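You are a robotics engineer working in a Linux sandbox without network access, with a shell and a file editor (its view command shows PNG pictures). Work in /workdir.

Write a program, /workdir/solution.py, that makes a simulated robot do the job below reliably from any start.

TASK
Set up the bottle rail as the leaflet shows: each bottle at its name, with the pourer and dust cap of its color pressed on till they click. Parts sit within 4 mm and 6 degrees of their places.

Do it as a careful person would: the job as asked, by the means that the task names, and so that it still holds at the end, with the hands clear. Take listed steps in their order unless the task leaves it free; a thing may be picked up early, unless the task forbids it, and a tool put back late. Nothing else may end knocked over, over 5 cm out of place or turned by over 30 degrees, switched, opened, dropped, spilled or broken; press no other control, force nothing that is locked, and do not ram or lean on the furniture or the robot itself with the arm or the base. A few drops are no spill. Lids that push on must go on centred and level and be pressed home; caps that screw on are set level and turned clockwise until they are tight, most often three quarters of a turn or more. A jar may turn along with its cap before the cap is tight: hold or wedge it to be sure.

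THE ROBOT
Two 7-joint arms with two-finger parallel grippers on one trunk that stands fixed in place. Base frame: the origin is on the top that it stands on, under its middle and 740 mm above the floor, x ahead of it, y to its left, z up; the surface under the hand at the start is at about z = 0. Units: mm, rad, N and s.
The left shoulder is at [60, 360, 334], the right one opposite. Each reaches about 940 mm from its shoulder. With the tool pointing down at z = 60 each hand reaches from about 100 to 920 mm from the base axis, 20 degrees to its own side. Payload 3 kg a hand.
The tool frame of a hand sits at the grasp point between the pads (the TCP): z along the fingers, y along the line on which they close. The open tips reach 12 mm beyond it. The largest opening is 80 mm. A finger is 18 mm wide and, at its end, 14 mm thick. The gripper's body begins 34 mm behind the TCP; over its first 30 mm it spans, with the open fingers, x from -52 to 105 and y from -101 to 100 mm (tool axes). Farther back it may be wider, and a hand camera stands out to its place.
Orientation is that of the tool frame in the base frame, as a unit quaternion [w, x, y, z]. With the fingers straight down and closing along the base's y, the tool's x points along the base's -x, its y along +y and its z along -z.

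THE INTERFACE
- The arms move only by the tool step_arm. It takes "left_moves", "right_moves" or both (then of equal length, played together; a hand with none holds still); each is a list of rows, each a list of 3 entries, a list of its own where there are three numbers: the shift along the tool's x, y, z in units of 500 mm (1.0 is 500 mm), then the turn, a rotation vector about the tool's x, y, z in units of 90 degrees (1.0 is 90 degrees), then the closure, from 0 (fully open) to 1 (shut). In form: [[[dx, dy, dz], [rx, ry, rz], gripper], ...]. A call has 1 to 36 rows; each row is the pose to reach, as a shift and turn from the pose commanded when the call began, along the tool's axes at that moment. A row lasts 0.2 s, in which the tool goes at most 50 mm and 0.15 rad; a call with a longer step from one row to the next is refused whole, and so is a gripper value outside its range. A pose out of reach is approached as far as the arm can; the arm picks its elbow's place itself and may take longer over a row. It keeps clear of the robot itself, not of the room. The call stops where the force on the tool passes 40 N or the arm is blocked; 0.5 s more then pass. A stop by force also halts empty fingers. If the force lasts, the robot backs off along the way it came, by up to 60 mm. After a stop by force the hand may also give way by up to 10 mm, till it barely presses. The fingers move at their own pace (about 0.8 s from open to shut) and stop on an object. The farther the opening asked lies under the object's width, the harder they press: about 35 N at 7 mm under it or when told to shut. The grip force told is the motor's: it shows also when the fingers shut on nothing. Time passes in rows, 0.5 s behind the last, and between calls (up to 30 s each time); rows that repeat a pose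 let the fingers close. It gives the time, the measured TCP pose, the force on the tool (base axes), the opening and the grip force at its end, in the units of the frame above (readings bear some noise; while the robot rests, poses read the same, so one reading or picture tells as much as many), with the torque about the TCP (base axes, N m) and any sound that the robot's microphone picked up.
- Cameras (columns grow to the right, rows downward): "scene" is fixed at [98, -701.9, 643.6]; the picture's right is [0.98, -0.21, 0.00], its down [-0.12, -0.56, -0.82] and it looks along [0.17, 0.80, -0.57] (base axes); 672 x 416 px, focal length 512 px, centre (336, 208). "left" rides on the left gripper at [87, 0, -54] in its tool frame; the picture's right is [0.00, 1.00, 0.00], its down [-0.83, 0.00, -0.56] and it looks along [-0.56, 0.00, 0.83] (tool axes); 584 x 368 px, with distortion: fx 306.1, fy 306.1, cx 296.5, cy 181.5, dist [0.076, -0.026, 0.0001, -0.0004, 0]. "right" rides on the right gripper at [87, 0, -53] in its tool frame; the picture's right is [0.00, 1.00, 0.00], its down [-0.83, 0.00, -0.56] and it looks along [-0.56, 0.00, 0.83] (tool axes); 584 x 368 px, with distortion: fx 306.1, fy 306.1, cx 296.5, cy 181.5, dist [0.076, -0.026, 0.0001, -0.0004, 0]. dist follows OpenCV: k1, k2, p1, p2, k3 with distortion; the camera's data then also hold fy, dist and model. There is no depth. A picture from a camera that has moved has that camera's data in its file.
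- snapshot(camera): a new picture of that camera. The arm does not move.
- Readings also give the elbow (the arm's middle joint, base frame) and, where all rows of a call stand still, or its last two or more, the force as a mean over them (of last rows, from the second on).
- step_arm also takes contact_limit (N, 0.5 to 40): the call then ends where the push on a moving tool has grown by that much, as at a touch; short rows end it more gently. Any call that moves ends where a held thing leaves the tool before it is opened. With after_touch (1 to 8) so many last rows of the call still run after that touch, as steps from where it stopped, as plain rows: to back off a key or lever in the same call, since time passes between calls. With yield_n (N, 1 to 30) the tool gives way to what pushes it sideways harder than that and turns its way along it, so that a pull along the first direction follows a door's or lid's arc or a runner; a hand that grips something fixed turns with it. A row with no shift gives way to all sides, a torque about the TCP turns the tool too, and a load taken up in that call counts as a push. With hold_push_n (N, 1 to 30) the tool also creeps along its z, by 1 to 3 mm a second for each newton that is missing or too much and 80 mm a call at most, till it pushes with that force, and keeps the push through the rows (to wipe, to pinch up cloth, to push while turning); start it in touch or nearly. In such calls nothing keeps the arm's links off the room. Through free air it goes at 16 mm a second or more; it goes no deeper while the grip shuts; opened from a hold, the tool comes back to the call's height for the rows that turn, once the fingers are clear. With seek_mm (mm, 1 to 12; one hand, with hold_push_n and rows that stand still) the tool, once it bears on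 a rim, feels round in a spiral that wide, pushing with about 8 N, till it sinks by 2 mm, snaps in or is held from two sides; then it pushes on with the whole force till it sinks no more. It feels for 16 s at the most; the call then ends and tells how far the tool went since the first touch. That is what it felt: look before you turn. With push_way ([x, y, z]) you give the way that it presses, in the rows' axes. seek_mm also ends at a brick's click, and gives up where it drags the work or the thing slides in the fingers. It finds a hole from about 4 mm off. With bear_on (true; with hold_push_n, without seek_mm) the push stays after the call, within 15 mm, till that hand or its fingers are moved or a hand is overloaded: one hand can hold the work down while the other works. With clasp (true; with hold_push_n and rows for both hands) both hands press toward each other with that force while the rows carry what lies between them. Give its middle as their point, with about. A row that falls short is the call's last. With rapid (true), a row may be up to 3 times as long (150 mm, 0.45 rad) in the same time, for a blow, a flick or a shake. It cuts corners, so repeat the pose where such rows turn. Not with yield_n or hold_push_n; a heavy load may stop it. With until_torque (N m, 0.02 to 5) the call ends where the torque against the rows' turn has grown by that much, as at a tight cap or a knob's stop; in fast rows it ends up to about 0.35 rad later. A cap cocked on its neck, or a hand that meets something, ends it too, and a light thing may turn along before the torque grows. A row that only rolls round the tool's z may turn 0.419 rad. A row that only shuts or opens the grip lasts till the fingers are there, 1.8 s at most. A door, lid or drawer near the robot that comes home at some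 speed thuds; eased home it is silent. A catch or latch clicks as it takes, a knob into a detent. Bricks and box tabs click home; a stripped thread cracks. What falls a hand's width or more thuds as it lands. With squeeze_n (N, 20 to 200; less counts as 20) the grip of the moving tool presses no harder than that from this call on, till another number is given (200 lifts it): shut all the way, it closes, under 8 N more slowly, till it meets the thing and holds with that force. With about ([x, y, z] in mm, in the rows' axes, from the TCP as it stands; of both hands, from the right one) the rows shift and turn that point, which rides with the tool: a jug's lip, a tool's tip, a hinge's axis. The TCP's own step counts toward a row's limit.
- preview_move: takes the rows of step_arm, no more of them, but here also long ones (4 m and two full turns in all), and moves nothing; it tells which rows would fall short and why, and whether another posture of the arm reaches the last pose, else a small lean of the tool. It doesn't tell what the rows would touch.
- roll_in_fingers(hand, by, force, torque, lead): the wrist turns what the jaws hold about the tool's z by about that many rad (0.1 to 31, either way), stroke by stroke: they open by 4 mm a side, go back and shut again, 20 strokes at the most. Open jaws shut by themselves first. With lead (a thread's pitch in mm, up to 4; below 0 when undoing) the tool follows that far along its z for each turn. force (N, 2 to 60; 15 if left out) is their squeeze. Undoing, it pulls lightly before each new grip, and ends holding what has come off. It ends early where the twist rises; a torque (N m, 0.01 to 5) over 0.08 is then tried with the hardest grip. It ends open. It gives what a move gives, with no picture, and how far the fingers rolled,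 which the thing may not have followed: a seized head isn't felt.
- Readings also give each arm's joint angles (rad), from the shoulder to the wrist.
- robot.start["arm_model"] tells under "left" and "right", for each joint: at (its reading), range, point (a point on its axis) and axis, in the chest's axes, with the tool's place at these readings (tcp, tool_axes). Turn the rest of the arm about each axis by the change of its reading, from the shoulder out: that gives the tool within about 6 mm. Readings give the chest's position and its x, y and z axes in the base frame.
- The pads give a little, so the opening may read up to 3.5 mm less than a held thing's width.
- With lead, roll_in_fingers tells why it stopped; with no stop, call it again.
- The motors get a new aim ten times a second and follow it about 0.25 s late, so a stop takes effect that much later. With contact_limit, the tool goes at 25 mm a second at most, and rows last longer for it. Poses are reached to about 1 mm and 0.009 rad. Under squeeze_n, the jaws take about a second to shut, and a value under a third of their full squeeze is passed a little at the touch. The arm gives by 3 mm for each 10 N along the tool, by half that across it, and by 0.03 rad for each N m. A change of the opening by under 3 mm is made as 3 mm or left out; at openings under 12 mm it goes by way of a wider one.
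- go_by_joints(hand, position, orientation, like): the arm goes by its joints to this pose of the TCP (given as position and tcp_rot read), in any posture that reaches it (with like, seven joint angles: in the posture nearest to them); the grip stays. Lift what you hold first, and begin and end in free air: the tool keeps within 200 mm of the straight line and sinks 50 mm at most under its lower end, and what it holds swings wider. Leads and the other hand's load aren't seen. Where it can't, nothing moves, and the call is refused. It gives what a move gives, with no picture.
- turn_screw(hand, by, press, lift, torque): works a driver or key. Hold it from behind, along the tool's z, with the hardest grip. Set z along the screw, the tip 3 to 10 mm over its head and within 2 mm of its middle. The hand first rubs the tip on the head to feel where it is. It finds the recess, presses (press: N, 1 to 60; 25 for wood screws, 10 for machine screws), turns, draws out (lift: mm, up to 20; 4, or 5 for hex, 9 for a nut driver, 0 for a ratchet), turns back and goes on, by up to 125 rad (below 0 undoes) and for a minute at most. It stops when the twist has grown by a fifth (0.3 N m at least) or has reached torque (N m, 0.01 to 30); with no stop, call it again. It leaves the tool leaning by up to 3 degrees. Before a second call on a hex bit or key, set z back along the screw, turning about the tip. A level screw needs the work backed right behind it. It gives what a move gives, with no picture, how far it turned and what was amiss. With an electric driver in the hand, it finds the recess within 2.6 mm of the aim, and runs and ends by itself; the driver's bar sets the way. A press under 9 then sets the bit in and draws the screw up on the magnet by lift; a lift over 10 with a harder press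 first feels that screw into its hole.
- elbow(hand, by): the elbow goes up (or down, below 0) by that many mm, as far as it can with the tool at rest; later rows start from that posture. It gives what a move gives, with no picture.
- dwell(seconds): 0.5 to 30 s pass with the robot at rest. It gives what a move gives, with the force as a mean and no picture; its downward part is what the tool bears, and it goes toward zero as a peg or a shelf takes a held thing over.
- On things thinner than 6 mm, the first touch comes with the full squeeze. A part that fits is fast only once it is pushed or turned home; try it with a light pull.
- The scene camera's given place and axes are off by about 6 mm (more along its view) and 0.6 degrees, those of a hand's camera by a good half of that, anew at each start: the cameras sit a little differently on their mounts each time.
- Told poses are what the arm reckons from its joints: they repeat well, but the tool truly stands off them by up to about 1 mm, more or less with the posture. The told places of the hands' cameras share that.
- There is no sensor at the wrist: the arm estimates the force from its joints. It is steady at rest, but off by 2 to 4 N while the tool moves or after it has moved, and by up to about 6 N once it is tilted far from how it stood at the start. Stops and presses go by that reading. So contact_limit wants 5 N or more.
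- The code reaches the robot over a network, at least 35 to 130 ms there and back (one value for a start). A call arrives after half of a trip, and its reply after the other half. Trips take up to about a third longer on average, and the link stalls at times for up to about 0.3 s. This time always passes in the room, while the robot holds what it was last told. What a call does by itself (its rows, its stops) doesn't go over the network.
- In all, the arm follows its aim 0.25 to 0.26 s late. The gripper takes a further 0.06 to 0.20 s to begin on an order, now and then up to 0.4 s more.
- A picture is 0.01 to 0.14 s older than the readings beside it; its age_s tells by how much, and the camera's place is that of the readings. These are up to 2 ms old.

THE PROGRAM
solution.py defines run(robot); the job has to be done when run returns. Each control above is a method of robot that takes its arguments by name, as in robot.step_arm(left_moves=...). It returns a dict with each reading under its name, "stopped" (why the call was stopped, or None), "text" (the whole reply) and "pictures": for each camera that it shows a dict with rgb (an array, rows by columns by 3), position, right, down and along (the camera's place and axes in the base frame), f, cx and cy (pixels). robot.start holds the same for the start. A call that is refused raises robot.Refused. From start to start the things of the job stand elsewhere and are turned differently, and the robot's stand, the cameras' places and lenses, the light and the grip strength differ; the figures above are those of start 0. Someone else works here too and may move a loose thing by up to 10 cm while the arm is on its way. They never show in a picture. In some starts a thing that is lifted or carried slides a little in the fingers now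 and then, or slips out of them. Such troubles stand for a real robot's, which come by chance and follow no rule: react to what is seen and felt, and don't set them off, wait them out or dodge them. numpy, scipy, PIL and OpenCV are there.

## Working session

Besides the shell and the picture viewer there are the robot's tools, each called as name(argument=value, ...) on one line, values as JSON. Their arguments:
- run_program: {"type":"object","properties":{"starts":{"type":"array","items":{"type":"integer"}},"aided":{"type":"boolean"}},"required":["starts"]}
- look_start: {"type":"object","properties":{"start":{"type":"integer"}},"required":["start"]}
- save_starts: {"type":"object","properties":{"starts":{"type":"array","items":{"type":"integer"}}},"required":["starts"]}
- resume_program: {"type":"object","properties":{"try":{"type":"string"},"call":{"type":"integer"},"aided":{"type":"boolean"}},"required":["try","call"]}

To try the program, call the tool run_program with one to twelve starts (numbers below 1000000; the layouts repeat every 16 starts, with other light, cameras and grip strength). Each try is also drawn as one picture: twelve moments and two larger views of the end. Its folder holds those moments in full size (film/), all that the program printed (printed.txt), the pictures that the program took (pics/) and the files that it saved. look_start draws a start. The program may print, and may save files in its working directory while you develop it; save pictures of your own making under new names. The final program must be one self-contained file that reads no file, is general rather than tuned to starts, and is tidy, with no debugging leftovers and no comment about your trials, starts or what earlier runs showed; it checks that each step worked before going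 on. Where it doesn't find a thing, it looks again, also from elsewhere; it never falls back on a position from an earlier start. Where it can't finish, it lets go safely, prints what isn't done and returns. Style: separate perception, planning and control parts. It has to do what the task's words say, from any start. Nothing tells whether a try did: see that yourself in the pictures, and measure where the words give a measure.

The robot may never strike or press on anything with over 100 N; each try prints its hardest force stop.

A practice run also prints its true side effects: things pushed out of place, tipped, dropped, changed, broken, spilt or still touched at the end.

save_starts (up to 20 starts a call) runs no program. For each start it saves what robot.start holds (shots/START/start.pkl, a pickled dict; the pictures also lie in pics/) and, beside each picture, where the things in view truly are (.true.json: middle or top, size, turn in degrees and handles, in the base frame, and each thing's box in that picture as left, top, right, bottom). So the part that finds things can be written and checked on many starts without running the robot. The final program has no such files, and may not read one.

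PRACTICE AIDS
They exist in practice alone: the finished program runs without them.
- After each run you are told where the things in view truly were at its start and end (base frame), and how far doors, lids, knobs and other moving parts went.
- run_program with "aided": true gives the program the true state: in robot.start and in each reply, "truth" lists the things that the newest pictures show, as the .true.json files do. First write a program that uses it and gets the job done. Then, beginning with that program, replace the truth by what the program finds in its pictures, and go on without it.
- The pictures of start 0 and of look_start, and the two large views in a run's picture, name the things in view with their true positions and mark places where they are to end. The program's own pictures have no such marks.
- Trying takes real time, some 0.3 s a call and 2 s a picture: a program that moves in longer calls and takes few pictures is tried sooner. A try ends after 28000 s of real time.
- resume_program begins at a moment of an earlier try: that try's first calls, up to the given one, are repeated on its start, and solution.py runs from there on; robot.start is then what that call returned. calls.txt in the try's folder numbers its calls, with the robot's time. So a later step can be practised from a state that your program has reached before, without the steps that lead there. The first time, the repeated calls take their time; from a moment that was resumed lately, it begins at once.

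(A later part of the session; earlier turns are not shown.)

```bash
cd /workdir; cat > tmp/base.py <<'E'
import numpy as np, time, pickle, json
from scipy.spatial.transform import Rotation as Rot
def q2R(q): return Rot.from_quat([q[1],q[2],q[3],q[0]]).as_matrix()
def R2q(R):
    q=Rot.from_matrix(R).as_quat(); return [float(q[3]),float(q[0]),float(q[1]),float(q[2])]
DOWN=np.diag([-1.,1,-1])
def Rz(a): return Rot.from_euler('z',a,degrees=True).as_matrix()
def Ry(a): return Rot.from_euler('y',a,degrees=True).as_matrix()
def Rx(a): return Rot.from_euler('x',a,degrees=True).as_matrix()
class B:
    def __init__(s,robot):
        s.r=robot; s.last=robot.start; s.g={'left':0.,'right':0.}; s.log=[]
    def pose(s,h): return np.array(s.last[h+'_position']),q2R(s.last[h+'_tcp_rot'])
    def upd(s,o):
        s.last={**s.last,**o}; return o
    def move(s,h,p,R=None,g=None,step=45,**kw):
        p0,R0=s.pose(h)
        if R is None: R=R0
        if g is not None: s.g[h]=g
        d=R0.T@(np.array(p,float)-p0); w=Rot.from_matrix(R0.T@R).as_rotvec()
        n=int(max(1,np.ceil(np.linalg.norm(d)/step),np.ceil(np.linalg.norm(w)/.14)))
        rows=[[(d*k/n/500).tolist(),(w*k/n/(np.pi/2)).tolist(),s.g[h]] for k in range(1,n+1)]
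        t=time.time()
        o=s.upd(s.r.step_arm(**{h+'_moves':rows},**kw))
        p1,R1=s.pose(h)
        print('move',h,np.round(p,1),'err',np.round(p1-p,1),np.round(Rot.from_matrix(R.T@R1).as_rotvec(),3),'stop',o['stopped'],'F',o[h+'_contact_force'],'w',o[h+'_gripper_width'],list(o.get('pictures',{})),'t',o['time_s'],round(time.time()-t,1))
        return o
    def snap(s,c,tag=''):
        t=time.time()
        o=s.upd(s.r.snapshot(camera=c)); s.log.append((tag,c,o))
        print('snap',len(s.log)-1,c,tag,round(time.time()-t,1))
        return o
    def save(s): pickle.dump(s.log,open('log.pkl','wb'))
    def look(s,h,target,dist,az,el,roll=0):
        # camera looks at target from azimuth az (direction of view), elevation el below horizon
        al=np.array([np.cos(np.radians(az))*np.cos(np.radians(el)),np.sin(np.radians(az))*np.cos(np.radians(el)),-np.sin(np.radians(el))])
        R=Rz(az)@Ry(el-56)@DOWN
        c=np.array(target)-al*dist
        return c-R@np.array([87,0,-54]),R
E
cat tmp/base.py > solution.py; cat >> solution.py <<'E'
def run(robot):
    b=B(robot)
    print([a for a in dir(robot) if not a.startswith('_')])
    print(robot.start.keys()); print(robot.start.get('truth'))
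    p,R=b.look('right',[300,-180,0],420,0,85); o=b.move('right',p,R); print(o.keys()); print(o['text'])
    o=b.snap('right'); print(o.keys()); print(o['text']); print(o.get('truth'))
    p,R=b.look('right',[423,-279,15],130,40,65); b.move('right',p,R); b.snap('right')
    p,R=b.look('right',[356,-244,45],150,0,45); b.move('right',p,R); b.snap('right')
    p,R=b.look('right',[279,-166,8],130,35,60); b.move('right',p+[0,0,60],R);b.move('right',p,R); b.snap('right')
    p,R=b.look('right',[338,52,25],300,90,50); b.move('right',p,R); b.snap('right')
    b.move('right',[400,-250,300],DOWN)
    p,R=b.look('left',[350,300,100],330,0,80); b.move('left',p,R); b.snap('left')
    p,R=b.look('left',[307,266,155],140,0,56); b.move('left',p,R); b.snap('left')
    p,R=b.look('left',[338,52,50],280,0,80); b.move('left',p,R); b.snap('left')
    p,R=b.look('left',[400,-250,360],400,-90,10); b.move('left',p,R); b.snap('left')
    b.snap('scene')
    b.save()
E
```

```text
(no output)
```

run_program(starts=[0], aided=true)

```text
start 0: the program ran to its end; ended at 24 s after 21 calls; force stops 0; side effects: none; picture: runs/002_start0/film.png
truly, at the start (base frame, mm): bottle rail middle [338.0, 52.0, 25.0], turned 9.0 degrees; small light rum bottle middle [262.0, 373.0, 78.0], turned -64.0 degrees; small gold rum bottle middle [437.0, 215.0, 78.0], turned 160.0 degrees; small dark rum bottle middle [307.0, 266.0, 78.0], turned 65.0 degrees; small lime juice bottle middle [394.0, 327.0, 78.0], turned 7.0 degrees; blue pourer middle [355.0, -269.0, 42.0], turned -92.0 degrees; blue dust cap middle [173.0, -189.0, 8.0], turned 90.0 degrees; yellow pourer middle [389.0, -124.0, 19.0], turned 55.0 degrees; yellow dust cap middle [184.0, -77.0, 8.0], turned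 -135.0 degrees; red pourer middle [423.0, -279.0, 19.0], turned 128.0 degrees; red dust cap middle [278.0, -72.0, 8.0], turned 14.0 degrees; green pourer middle [356.0, -219.0, 42.0], turned -92.0 degrees; green dust cap middle [279.0, -166.0, 8.0], turned 125.0 degrees; leaflet middle [650.0, 43.0, 133.0], turned -85.0 degrees; drying block middle [356.0, -244.0, 14.0], turned -92.0 degrees
truly, at the end (base frame, mm): bottle rail middle [338.0, 52.0, 25.0], turned 9.0 degrees; small light rum bottle middle [262.0, 373.0, 78.0], turned -64.0 degrees; small gold rum bottle middle [437.0, 215.0, 78.0], turned 160.0 degrees; small dark rum bottle middle [307.0, 266.0, 78.0], turned 65.0 degrees; small lime juice bottle middle [394.0, 327.0, 78.0], turned 7.0 degrees; blue pourer middle [355.0, -269.0, 42.0], turned -92.0 degrees; yellow pourer middle [389.0, -124.0, 19.0], turned 55.0 degrees; red pourer middle [423.0, -279.0, 19.0], turned 128.0 degrees; red dust cap middle [278.0, -72.0, 8.0], turned 14.0 degrees; green pourer middle [356.0, -219.0, 42.0], turned -92.0 degrees; green dust cap middle [279.0, -166.0, 8.0], turned 125.0 degrees; drying block middle [356.0, -244.0, 14.0], turned -92.0 degrees; leaflet middle [650.0, 43.0, 133.0], turned -85.0 degrees
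': [389.0, -124.0, 19.0], 'size': [30.0, 30.0, 69.0], 'yaw': 55.0, 'tilt': 70, 'foot_top_z': [-12.0, 50.0]}, {'name': 'yellow dust cap', 'centre': [184.0, -77.0, 8.0], 'size': [18.0, 18.0, 31.0], 'yaw': -135.0, 'tilt': 94, 'foot_top_z': [-2.0, 19.0]}, {'name': 'red pourer', 'centre': [423.0, -279.0, 19.0], 'size': [30.0, 30.0, 69.0], 'yaw': 128.0, 'tilt': 70, 'foot_top_z': [-9.0, 46.0]}, {'name': 'red dust cap', 'centre': [278.0, -72.0, 8.0], 'size': [18.0, 18.0, 31.0], 'yaw': 14.0, 'tilt': 94, 'foot_top_z': [-2.0, 19.0]}, {'name': 'green pourer', 'centre': [356.0, -219.0, 42.0], 'size': [30.0, 30.0, 69.0], 'yaw': -92.0, 'tilt': 0, 'foot_top_z': [7.0, 76.0]}, {'name': 'green dust cap', 'centre': [279.0, -166.0, 8.0], 'size': [18.0, 18.0, 31.0], 'yaw': 125.0, 'tilt': 94, 'foot_top_z': [-2.0, 19.0]}, {'name': 'leaflet', 'centre': [650.0, 43.0, 133.0], 'size': [420.0, 193.0, 265.0], 'yaw': -85.0, 'tilt': 0, 'foot_top_z': [0.0, 265.0]}, {'name': 'drying block', 'centre': [356.0, -244.0, 14.0], 'size': [204.0, 48.0, 28.0], 'yaw': -92.0, 'tilt': 0, 'foot_top_z': [0.0, 28.0]}]
move right [ 440.3 -264.5   65.9] err [-2.2  0.5 -2.1] [-0.008  0.012 -0.001] stop None F [-2.2, -0.7, 0.1] w 80.1 [] t 3.8 1.6
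snap 1 right  1.1
move right [ 345.6 -244.   114.7] err [-0.5 -0.1 -0.3] [ 0.002 -0.006  0.004] stop None F [0.5, -1.0, -0.1] w 80.1 [] t 6.0 2.0
snap 2 right  1.4
move right [ 293.8 -155.7  120.6] err [-1.   0.2  0.1] [-0.005  0.002 -0.009] stop None F [0.3, -1.4, 0.2] w 80.1 [] t 7.8 1.5
move right [ 293.8 -155.7   60.6] err [ 0.7 -0.6  1. ] [-0.005 -0.002  0.003] stop None F [-0.8, -1.0, -0.2] w 80.1 [] t 9.1 1.1
snap 3 right  1.1
move right [338.  -48.7 210.2] err [-0.9  0.9 -0.1] [ 0.001  0.004 -0.001] stop None F [-1.0, -0.6, 0.6] w 80.1 [] t 11.4 1.6
snap 4 right  1.8
move right [ 400 -250  300] err [-0.7 -0.9 -0.1] [0.    0.    0.002] stop None F [-1.7, -1.9, 0.0] w 80.1 [] t 14.5 2.3
move left [350.2 300.  340.3] err [ 0.3  0.  -0.2] [ 0.003 -0.004  0.003] stop None F [-0.3, 1.1, -0.2] w 80.1 [] t 16.1 1.5
snap 5 left  1.3
move left [315.7 266.  217.1] err [-0.9  0.   0.5] [-0.008  0.006 -0.002] stop None F [-1.4, 1.4, 0.2] w 80.1 [] t 18.1 1.1
snap 6 left  1.6
move left [346.9  52.  241. ] err [-0.2  0.   1. ] [-0.001 -0.006  0.004] stop None F [-1.3, 1.5, 0.3] w 80.1 [] t 19.9 1.4
snap 7 left  1.2
move left [400.   44.6 454.5] err [ 1.2  1.6 -1.1] [-0.001 -0.002 -0.001] stop None F [0.3, 1.0, -0.5] w 80.1 [] t 23.6 3.0
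snap 8 left  2.2
snap 9 scene  0.9
```

```bash
cd /workdir; ls runs/002_start0 runs/002_start0/*/; cut -c1-400 runs/002_start0/printed.txt | head -60; cat runs/002_start0/calls.txt | cut -c1-200 | head -5
cat > tmp/mont.py <<'E'
import sys,cv2,numpy as np
def mont(files,out,cols=2,sc=1.0,rot=False):
    ims=[]
    for f in files:
        im=cv2.imread(f) if isinstance(f,str) else f
        if rot: im=cv2.rotate(im,cv2.ROTATE_180)
        im=cv2.resize(im,None,fx=sc,fy=sc,interpolation=cv2.INTER_CUBIC if sc>1 else cv2.INTER_AREA)
        if isinstance(f,str): cv2.putText(im,f.split('/')[-1][:-4],(3,14),0,.5,(255,0,255),1)
        ims.append(im)
    H=max(i.shape[0] for i in ims);W=max(i.shape[1] for i in ims)
    ims=[cv2.copyMakeBorder(i,0,H-i.shape[0],0,W-i.shape[1],0) for i in ims]
    while len(ims)%cols: ims.append(np.zeros_like(ims[0]))
    cv2.imwrite(out,np.vstack([np.hstack(ims[i:i+cols]) for i in range(0,len(ims),cols)]))
if __name__=='__main__':
    mont(sys.argv[4:],sys.argv[1],int(sys.argv[2]),float(sys.argv[3]))
E
python3 tmp/mont.py tmp/m.png 3 1 $(ls runs/002_start0/pics/*.png | grep -v 000_ | head -9)
```

```text
runs/002_start0:
calls.txt
film
film.png
log.pkl
pics
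printed.txt
solution.py

runs/002_start0/film/:
00_0s.png
01_6s.png
02_6s.png
03_11s.png
04_11s.png
05_18s.png
06_18s.png
07_24s.png
08_24s.png
09_24s.png
10_24s.png
11_24s.png

runs/002_start0/pics/:
000_left.json
000_left.png
000_right.json
000_right.png
000_scene.json
000_scene.png
002_right.json
002_right.png
004_right.json
004_right.png
007_right.json
007_right.png
010_right.json
010_right.png
013_right.json
013_right.png
016_left.json
016_left.png
019_left.json
019_left.png
021_left.json
021_left.png
024_left.json
024_left.png
025_scene.json
025_scene.png
['Refused', 'start']
dict_keys(['stopped', 'text', 'time_s', 'left_position', 'left_tcp_rot', 'left_contact_force', 'left_wrist_torque', 'left_gripper_width', 'left_grasp_force', 'left_joint angles', 'left_elbow', 'right_position', 'right_tcp_rot', 'right_contact_force', 'right_wrist_torque', 'right_gripper_width', 'right_grasp_force', 'right_joint angles', 'right_elbow', 'chest position', 'chest axes', 'truth', 'pict
[{'name': 'bottle rail', 'centre': [338.0, 52.0, 25.0], 'size': [304.0, 84.0, 50.0], 'yaw': 9.0, 'tilt': 0, 'foot_top_z': [0.0, 50.0]}, {'name': 'small light rum bottle', 'centre': [262.0, 373.0, 78.0], 'size': [52.0, 52.0, 155.0], 'yaw': -64.0, 'tilt': 0, 'foot_top_z': [0.0, 155.0]}, {'name': 'small gold rum bottle', 'centre': [437.0, 215.0, 78.0], 'size': [52.0, 52.0, 155.0], 'yaw': 160.0, 'tilt
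move right [ 313.3 -180.   329. ] err [-0.  -0.1  0.5] [-0.001 -0.011  0.002] stop None F [-2.6, -0.6, -1.1] w 80.1 [] t 1.6 1.4
dict_keys(['stopped', 'text', 'time_s', 'left_position', 'left_tcp_rot', 'left_contact_force', 'left_wrist_torque', 'left_gripper_width', 'left_grasp_force', 'left_joint angles', 'left_elbow', 'right_position', 'right_tcp_rot', 'right_contact_force', 'right_wrist_torque', 'right_gripper_width', 'right_grasp_force', 'right_joint angles', 'right_elbow', "right joints allow a turn about the tool's z 
time_s: 1.6
left_position: [497.4, 144.3, 316.6]
left_tcp_rot: [0.0, -0.001, 1.0, -0.001]
left_contact_force: [0.2, 0.2, -0.3]
left_wrist_torque: [-0.04, 0.01, 0.0]
left_gripper_width: 80.1
left_grasp_force: 0.0
left_joint angles: [0.065, -0.173, 0.38, 2.295, 0.077, 1.007, 0.4]
left_elbow: [79.0, 328.0, 659.1]
right_position: [313.3, -180.1, 329.5]
right_tcp_rot: [-0.245, 0.001, 0.969, 0.0]
right_contact_force: [-2.6, -0.6, -1.1]
right_wrist_torque: [0.04, -0.25, -0.07]
right_gripper_width: 80.1
right_grasp_force: 0.0
right_joint angles: [0.271, -0.456, 0.183, 2.496, 0.276, 1.559, 0.351]
right_elbow: [-8.0, -363.0, 652.9]
right joints allow a turn about the tool's z of: [2.269, -5.236]
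chest position: [-0.1, -0.1, 334.1]
chest axes: [[1.0, -0.0001, 0.0], [0.0001, 1.0, 0.0], [0.0, 0.0, 1.0]]
snap 0 right  1.5
dict_keys(['stopped', 'text', 'taken', 'truth', 'pictures'])
taken
[{'name': 'bottle rail', 'centre': [338.0, 52.0, 25.0], 'size': [304.0, 84.0, 50.0], 'yaw': 9.0, 'tilt': 0, 'foot_top_z': [0.0, 50.0]}, {'name': 'small light rum bottle', 'centre': [262.0, 373.0, 78.0], 'size': [52.0, 52.0, 155.0], 'yaw': -64.0, 'tilt': 0, 'foot_top_z': [0.0, 155.0]}, {'name': 'small gold rum bottle', 'centre': [437.0, 215.0, 78.0], 'size': [52.0, 52.0, 155.0], 'yaw': 160.0, 'tilt
move right [ 440.3 -264.5   65.9] err [-2.2  0.5 -2.1] [-0.008  0.012 -0.001] stop None F [-2.2, -0.7, 0.1] w 80.1 [] t 3.8 1.6
snap 1 right  1.1
move right [ 345.6 -244.   114.7] err [-0.5 -0.1 -0.3] [ 0.002 -0.006  0.004] stop None F [0.5, -1.0, -0.1] w 80.1 [] t 6.0 2.0
snap 2 right  1.4
move right [ 293.8 -155.7  120.6] err [-1.   0.2  0.1] [-0.005  0.002 -0.009] stop None F [0.3, -1.4, 0.2] w 80.1 [] t 7.8 1.5
move right [ 293.8 -155.7   60.6] err [ 0.7 -0.6  1. ] [-0.005 -0.002  0.003] stop None F [-0.8, -1.0, -0.2] w 80.1 [] t 9.1 1.1
snap 3 right  1.1
move right [338.  -48.7 210.2] err [-0.9  0.9 -0.1] [ 0.001  0.004 -0.001] stop None F [-1.0, -0.6, 0.6] w 80.1 [] t 11.4 1.6
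snap 4 right  1.8
move right [ 400 -250  300] err [-0.7 -0.9 -0.1] [0.    0.    0.002] stop None F [-1.7, -1.9, 0.0] w 80.1 [] t 14.5 2.3
move left [350.2 300.  340.3] err [ 0.3  0.  -0.2] [ 0.003 -0.004  0.003] stop None F [-0.3, 1.1, -0.2] w 80.1 [] t 16.1 1.5
snap 5 left  1.3
move left [315.7 266.  217.1] err [-0.9  0.   0.5] [-0.008  0.006 -0.002] stop None F [-1.4, 1.4, 0.2] w 80.1 [] t 18.1 1.1
snap 6 left  1.6
move left [346.9  52.  241. ] err [-0.2  0.   1. ] [-0.001 -0.006  0.004] stop None F [-1.3, 1.5, 0.3] w 80.1 [] t 19.9 1.4
snap 7 left  1.2
move left [400.   44.6 454.5] err [ 1.2  1.6 -1.1] [-0.001 -0.002 -0.001] stop None F [0.3, 1.0, -0.5] w 80.1 [] t 23.6 3.0
snap 8 left  2.2
snap 9 scene  0.9
1 1.6 s step_arm
2 1.7 s snapshot
3 3.8 s step_arm
4 3.9 s snapshot
5 6.0 s step_arm
```

View /workdir/tmp/m.png

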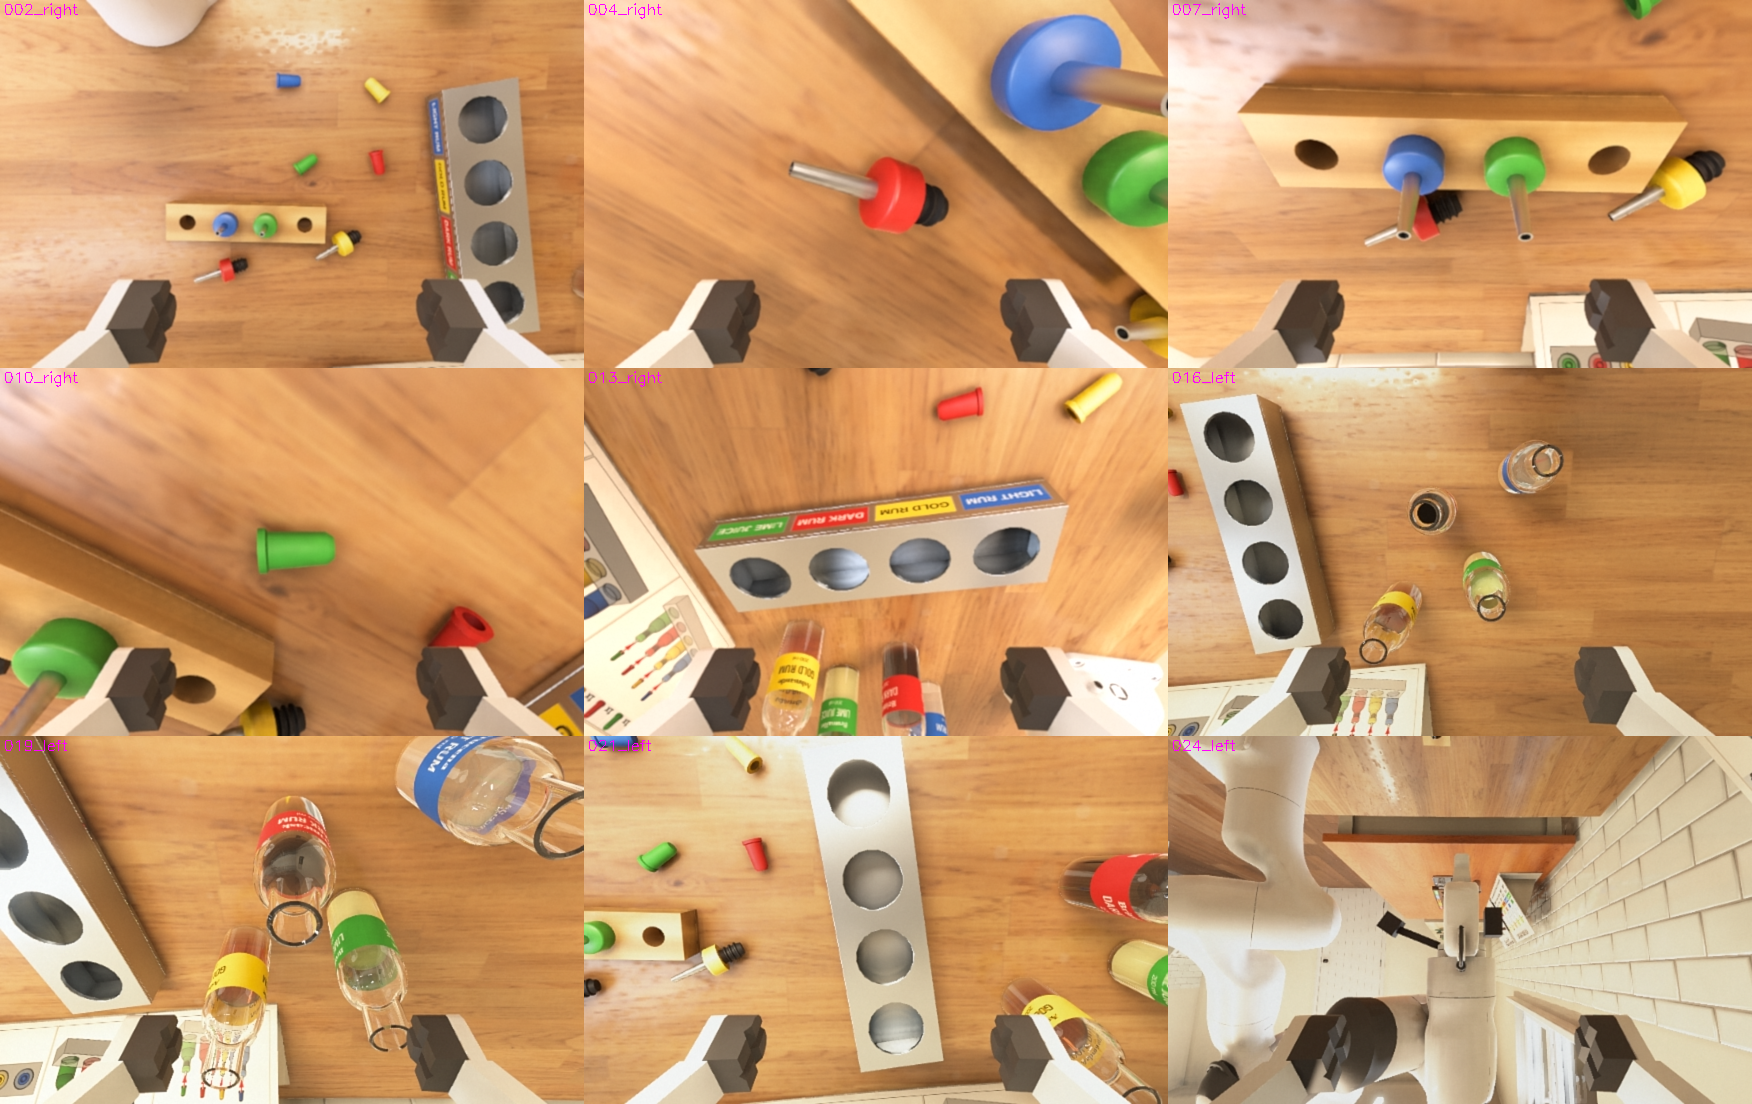

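```bash
cd /workdir; cat > tmp/c.py <<'E'
import cv2,numpy as np
from mont import mont
P='runs/002_start0/pics/'
def crop(f,x0,y0,w,h,sc): 
    im=cv2.imread(P+f+'.png')[y0:y0+h,x0:x0+w]; return cv2.resize(im,None,fx=sc,fy=sc,interpolation=cv2.INTER_CUBIC)
def gam(im): return (255*(im/255.)**.5).astype(np.uint8)
mont([crop('024_left',195,105,160,140,4),gam(crop('007_right',80,260,128,108,5)),gam(crop('007_right',400,260,128,108,5)),crop('004_right',200,120,180,140,3.5),crop('010_right',235,130,128,108,5),crop('007_right',425,130,160,130,4)],'tmp/m.png',3)
E
PYTHONPATH=tmp python3 tmp/c.py
```

```text
Traceback (most recent call last):
  File "/workdir/tmp/c.py", line 1, in <module>
    import cv2,numpy as np
ModuleNotFoundError: No module named 'cv2'
```

View /workdir/tmp/m.png

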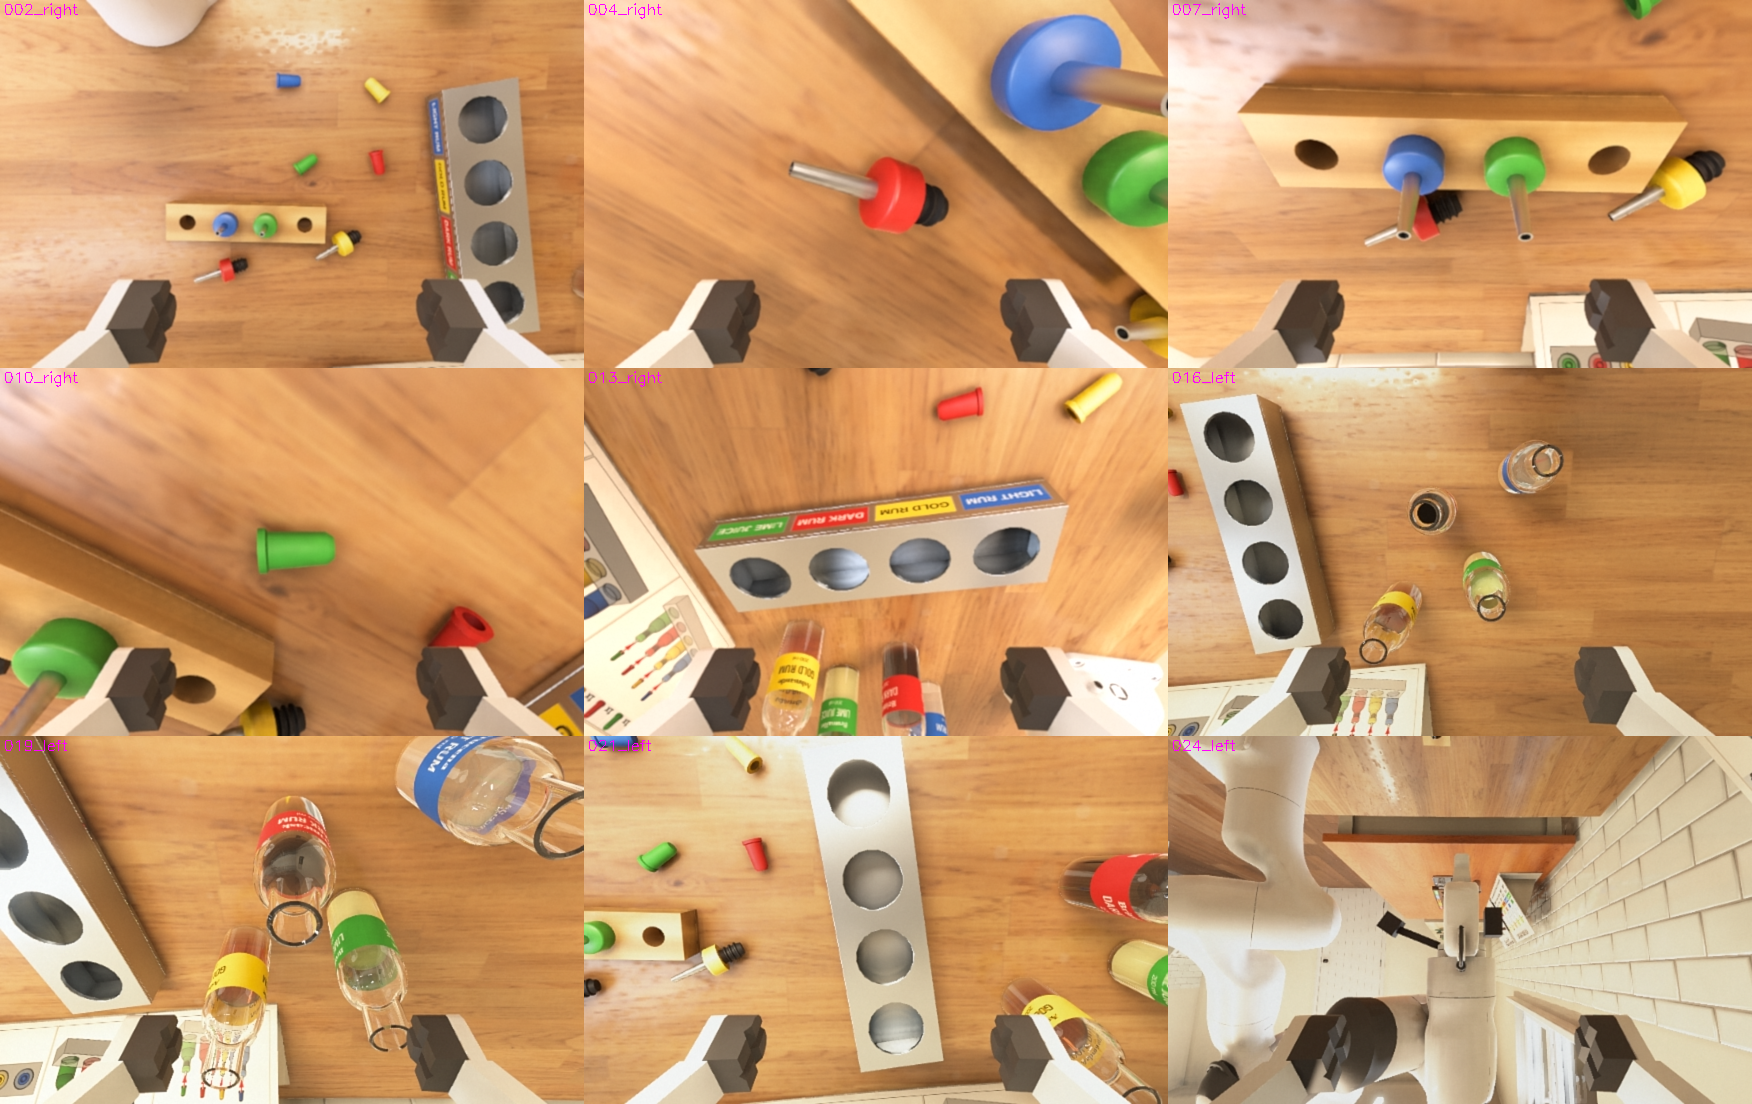

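View /workdir/runs/002_start0/film.png

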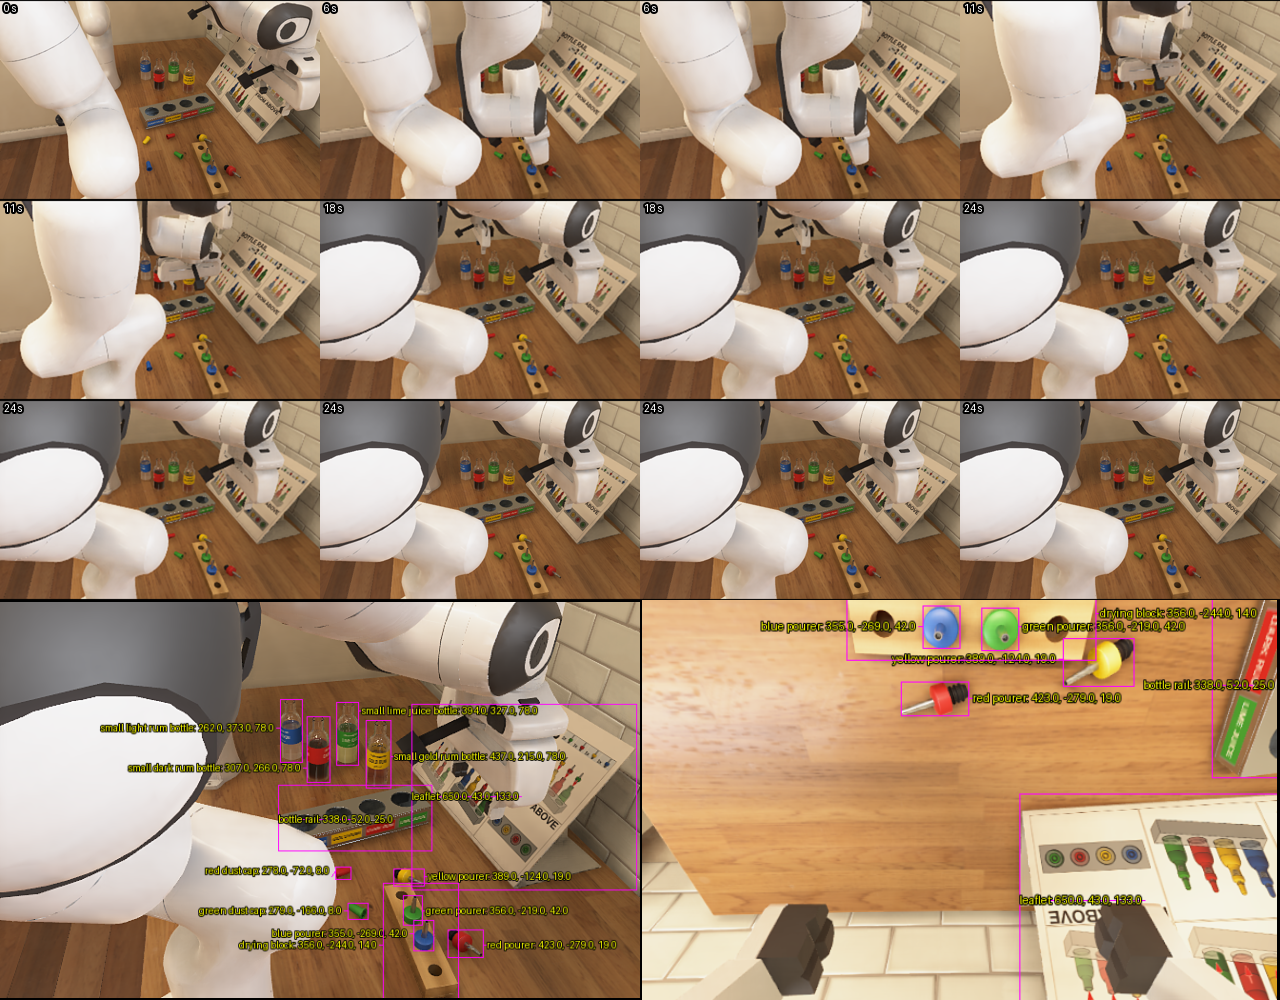

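```bash
cd /workdir; python3 tmp/c.py && echo ok
```

```text
ok
```

View /workdir/tmp/m.png

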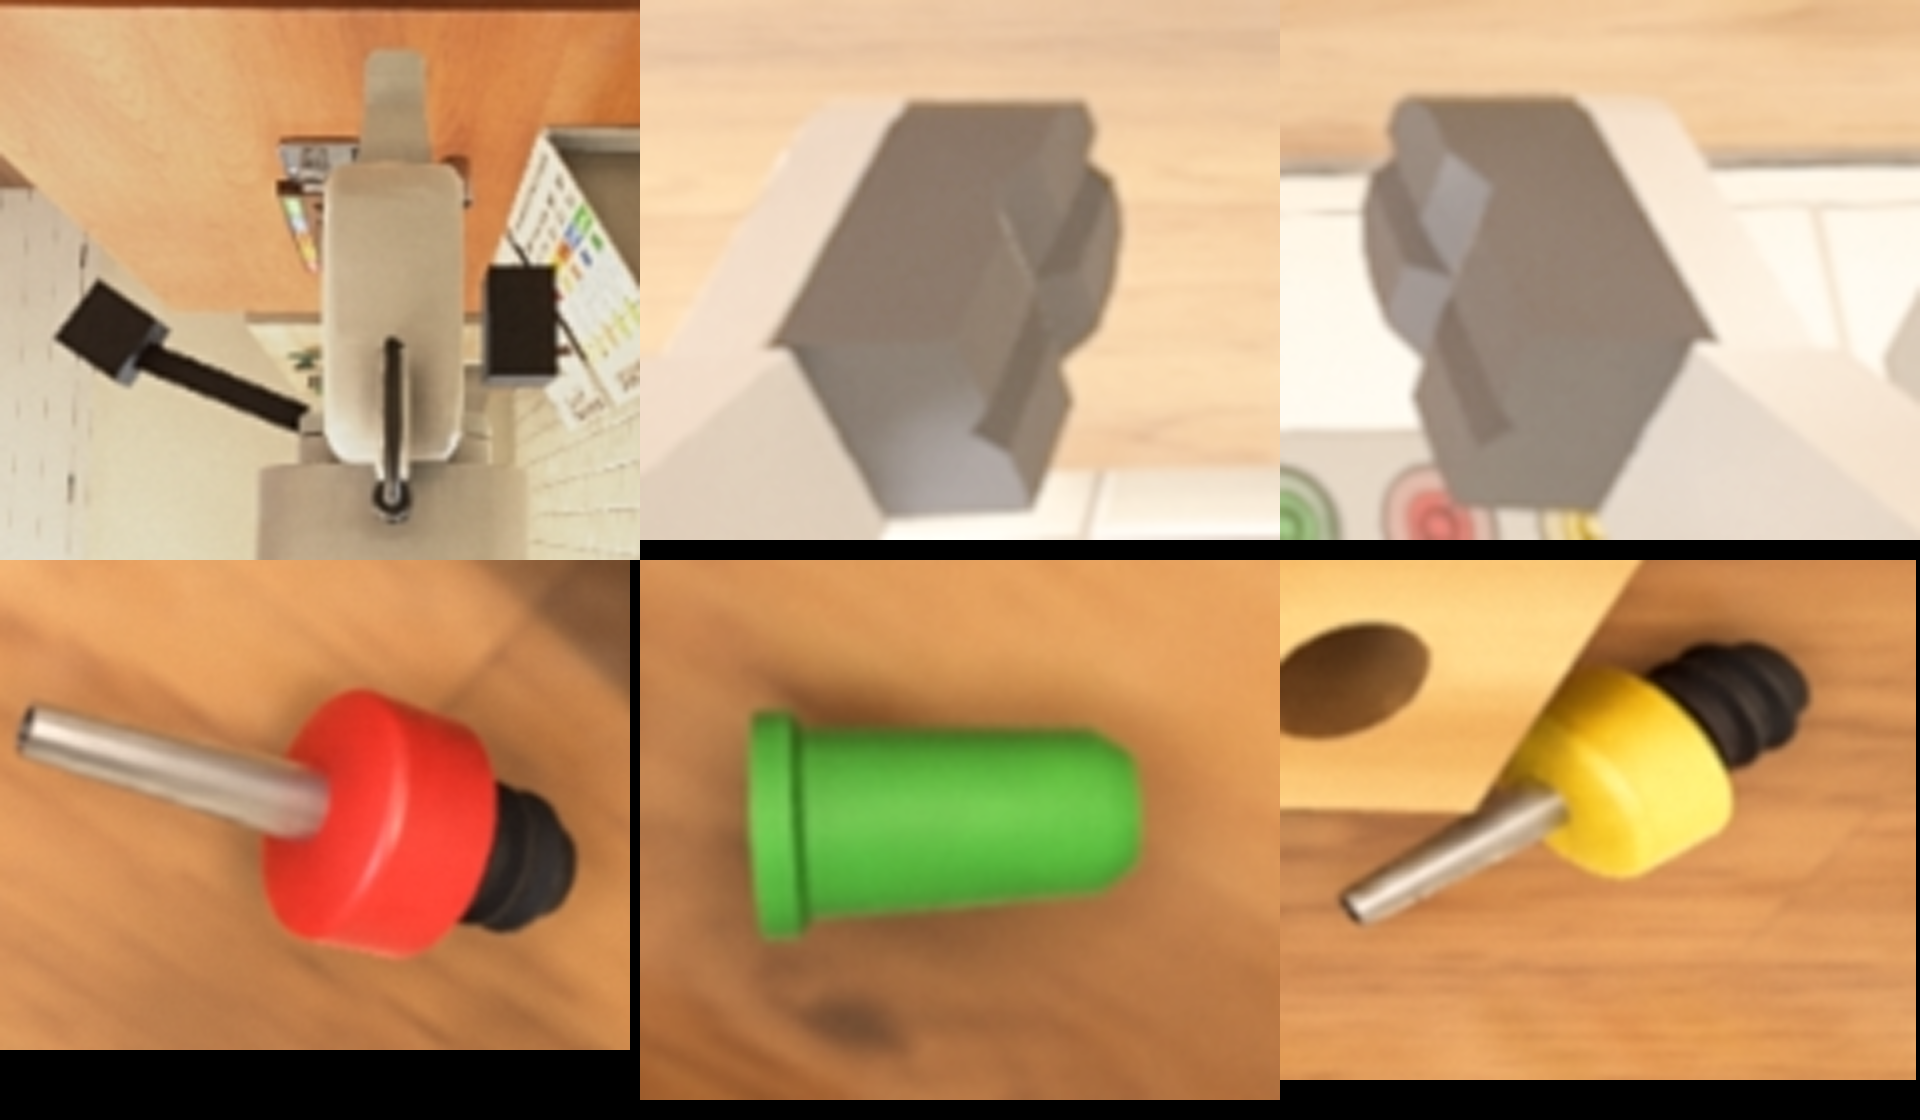

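```bash
cd /workdir; cat > tmp/cam.py <<'E'
import numpy as np, cv2, json
class Cam:
    def __init__(s,path):
        d=json.load(open(path+'.json')); s.im=cv2.imread(path+'.png')
        s.c=np.array(d['position']); s.R=np.array([d['right'],d['down'],d['along']]).T
        s.K=np.array([[d['f'],0,d['cx']],[0,d.get('fy',d['f']),d['cy']],[0,0,1.]]); s.D=np.array(d.get('dist',[0.]*5),float)
    def proj(s,P):
        P=(np.array(P,float).reshape(-1,3)-s.c)@s.R
        return cv2.projectPoints(P,np.zeros(3),np.zeros(3),s.K,s.D)[0][:,0]
    def ray(s,uv):
        n=cv2.undistortPoints(np.array(uv,float).reshape(-1,1,2),s.K,s.D)[:,0]
        return np.c_[n,np.ones(len(n))]@s.R.T
    def plane(s,uv,z):
        r=s.ray(uv); return s.c+r*((z-s.c[2])/r[:,2])[:,None]
    def ortho(s,o,ex,ey,xr,yr,res):
        xs=np.arange(xr[0],xr[1],res); ys=np.arange(yr[1],yr[0],-res)
        X,Y=np.meshgrid(xs,ys); P=np.array(o)+X[...,None]*np.array(ex)+Y[...,None]*np.array(ey)
        uv=s.proj(P).reshape(*X.shape,2).astype(np.float32)
        return cv2.remap(s.im,uv[...,0],uv[...,1],cv2.INTER_CUBIC)
def grid(im,xr,yr,res,step):
    im=im.copy()
    for x in np.arange(np.ceil(xr[0]/step)*step,xr[1],step):
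        u=int(round((x-xr[0])/res)); ov=im.copy(); cv2.line(ov,(u,0),(u,im.shape[0]),(255,0,255),1); im=cv2.addWeighted(im,.6,ov,.4,0); cv2.putText(im,str(int(x)),(u+1,10),0,.35,(0,0,0),1)
    for y in np.arange(np.ceil(yr[0]/step)*step,yr[1],step):
        v=int(round((yr[1]-y)/res)); ov=im.copy(); cv2.line(ov,(0,v),(im.shape[1],v),(255,0,255),1); im=cv2.addWeighted(im,.6,ov,.4,0); cv2.putText(im,str(int(y)),(0,v-1),0,.35,(0,0,0),1)
    return im
E
cat > tmp/d.py <<'E'
from cam import *
c=Cam('runs/002_start0/pics/021_left'); a=np.radians(9)
ex=[np.cos(a),np.sin(a),0]; ey=[-np.sin(a),np.cos(a),0]
A=grid(c.ortho([338,52,50],ex,ey,(-170,170),(-55,55),.25),(-170,170),(-55,55),.25,10)
c=Cam('runs/002_start0/pics/013_right')
B=grid(c.ortho(np.array([338,52,0])-42*np.array(ey),ex,[0,0,1],(-170,170),(-10,60),.25),(-170,170),(-10,60),.25,10)
cv2.imwrite('tmp/m.png',np.vstack([A,B]))
E
python3 tmp/d.py
```

```text
(no output)
```

View /workdir/tmp/m.png

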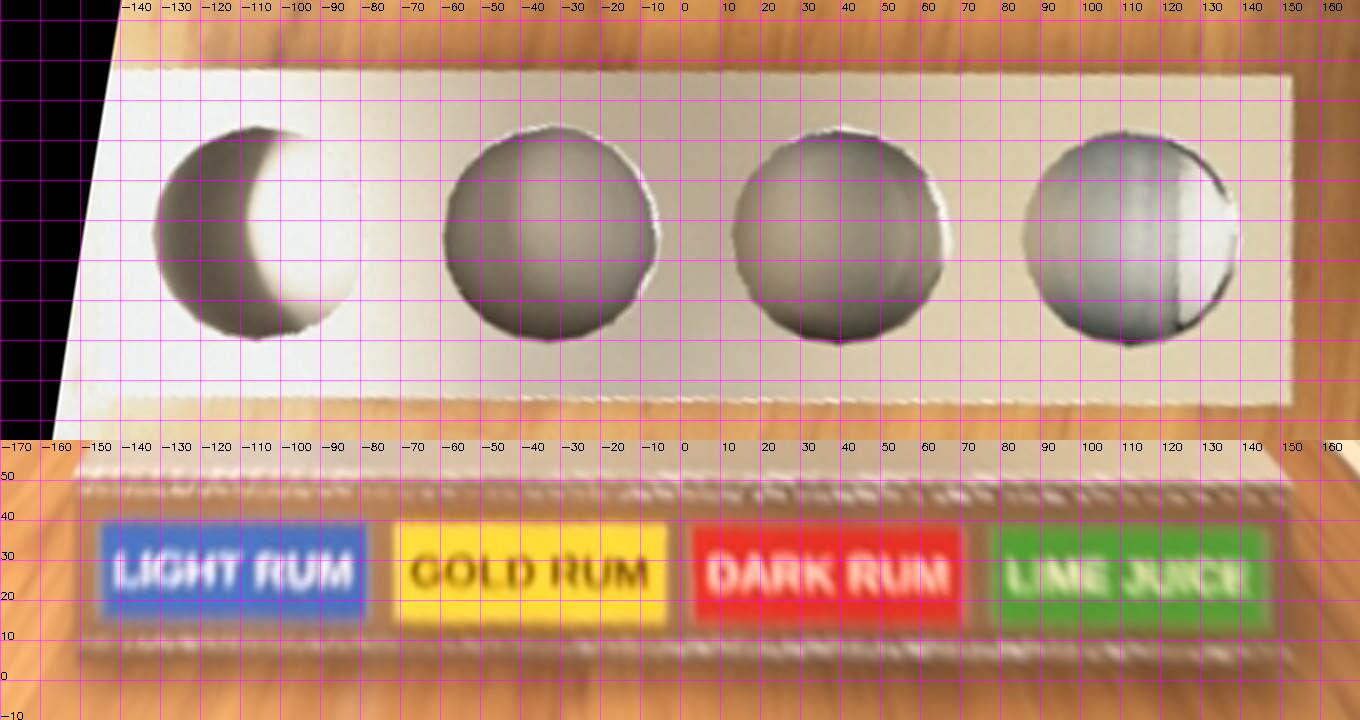

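```bash
cd /workdir; cat >> tmp/base.py <<'E'
    def grip(s,h,g,n=2,**kw):
        s.g[h]=g
        o=s.upd(s.r.step_arm(**{h+'_moves':[[[0,0,0],[0,0,0],g]]*n},**kw)); print('grip',h,g,o[h+'_gripper_width'],o[h+'_grasp_force'],o[h+'_contact_force'],o['stopped']); return o
    def extra(s,o):
        print('   >>',[l for l in o['text'].split('\n') if not l.startswith(('left_','right_','chest','time_s','right joints','left joints'))], [k for k in o if not k.startswith(('left','right','chest','time_s'))])
    def truth(s,*names):
        for t in s.last.get('truth',[]):
            if any(n in t['name'] for n in names): print('   T',t['name'],t['centre'],t['tilt'],t['yaw'],t['foot_top_z'])
    def push(s,h,f,n=10,way=None,**kw):
        if way is not None: kw['push_way']=(s.pose(h)[1].T@np.array(way,float)).tolist()
        o=s.upd(s.r.step_arm(**{h+'_moves':[[[0,0,0],[0,0,0],s.g[h]]]*n},hold_push_n=f,**kw)); print('push',f,o[h+'_position'],o[h+'_contact_force'],o[h+'_gripper_width'],o['stopped'],o['time_s']); s.extra(o); return o
E
cat tmp/base.py > solution.py; cat >> solution.py <<'E'
def run(robot):
    b=B(robot)
    W=np.array([338+111*np.cos(np.radians(9)),52+111*np.sin(np.radians(9)),0])
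    Z=np.array([0,0,1.])
    P=np.array([394,327,0.])
    b.move('left',P+220*Z,DOWN); b.move('left',P+143*Z,DOWN,step=20); b.snap('left'); b.extra(b.grip('left',1)); b.snap('left')
    b.move('left',P+330*Z,DOWN); b.snap('left'); b.truth('lime')
    b.move('left',W+330*Z,DOWN); b.move('left',W+205*Z,DOWN);b.move('left',W+200*Z,DOWN); b.snap('left'); b.truth('lime')
    b.extra(b.move('left',W+135*Z,DOWN,contact_limit=8)); b.snap('left'); b.truth('lime')
    b.extra(b.grip('left',0)); b.move('left',W+250*Z,DOWN); b.snap('left'); b.truth('lime','rail')
    p,R=b.look('left',W+130*Z,170,-90,0); b.move('left',p+[0,0,200],R); b.snap('left')
    b.move('left',[450,330,330],DOWN)
    P=np.array([356,-219,0.]); R=Rz(90)@DOWN
    b.move('right',P+120*Z,R,g=.35); b.move('right',P+45*Z,R,step=20); b.extra(b.grip('right',1)); b.snap('right')
    b.move('right',P+230*Z,R); b.snap('right'); b.truth('green pourer')
    b.move('right',W+230*Z,R); b.move('right',W+203*Z,R); b.snap('right'); b.truth('green pourer')
    b.extra(b.move('right',W+165*Z,R,contact_limit=6)); b.snap('right'); b.truth('green pourer','lime')
    for f in (8,12,16,20,25,30):
        b.push('right',f,8)
    b.snap('right'); b.truth('green pourer','lime')
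    b.extra(b.grip('right',.3)); b.move('right',W+260*Z,R); b.snap('right'); b.truth('green pourer','lime')
    P=np.array([279,-166,0.]); d=np.array([np.cos(np.radians(125)),np.sin(np.radians(125)),0]); a=30
    R=Rz(125)@Ry(a)@DOWN
    print(R)
    b.move('right',P+230*Z,R,g=.55); G=P+17*Z+d*4
    b.move('right',G-50*R[:,2],R); b.move('right',G,R,step=15,contact_limit=8); b.snap('right'); b.extra(b.grip('right',1)); b.snap('right'); b.truth('green dust')
    b.move('right',P+270*Z,R); b.snap('right'); b.truth('green dust')
    R2=Rz(90)@Ry(a-90)@DOWN
    b.move('right',[350,-60,280],R2); b.snap('right'); b.truth('green dust'); print(b.pose('right'))
    b.move('right',W+260*Z+[0,-8,0],R2); b.snap('right'); b.truth('green dust'); print(b.pose('right'))
    b.save()
E
```

```text
(no output)
```

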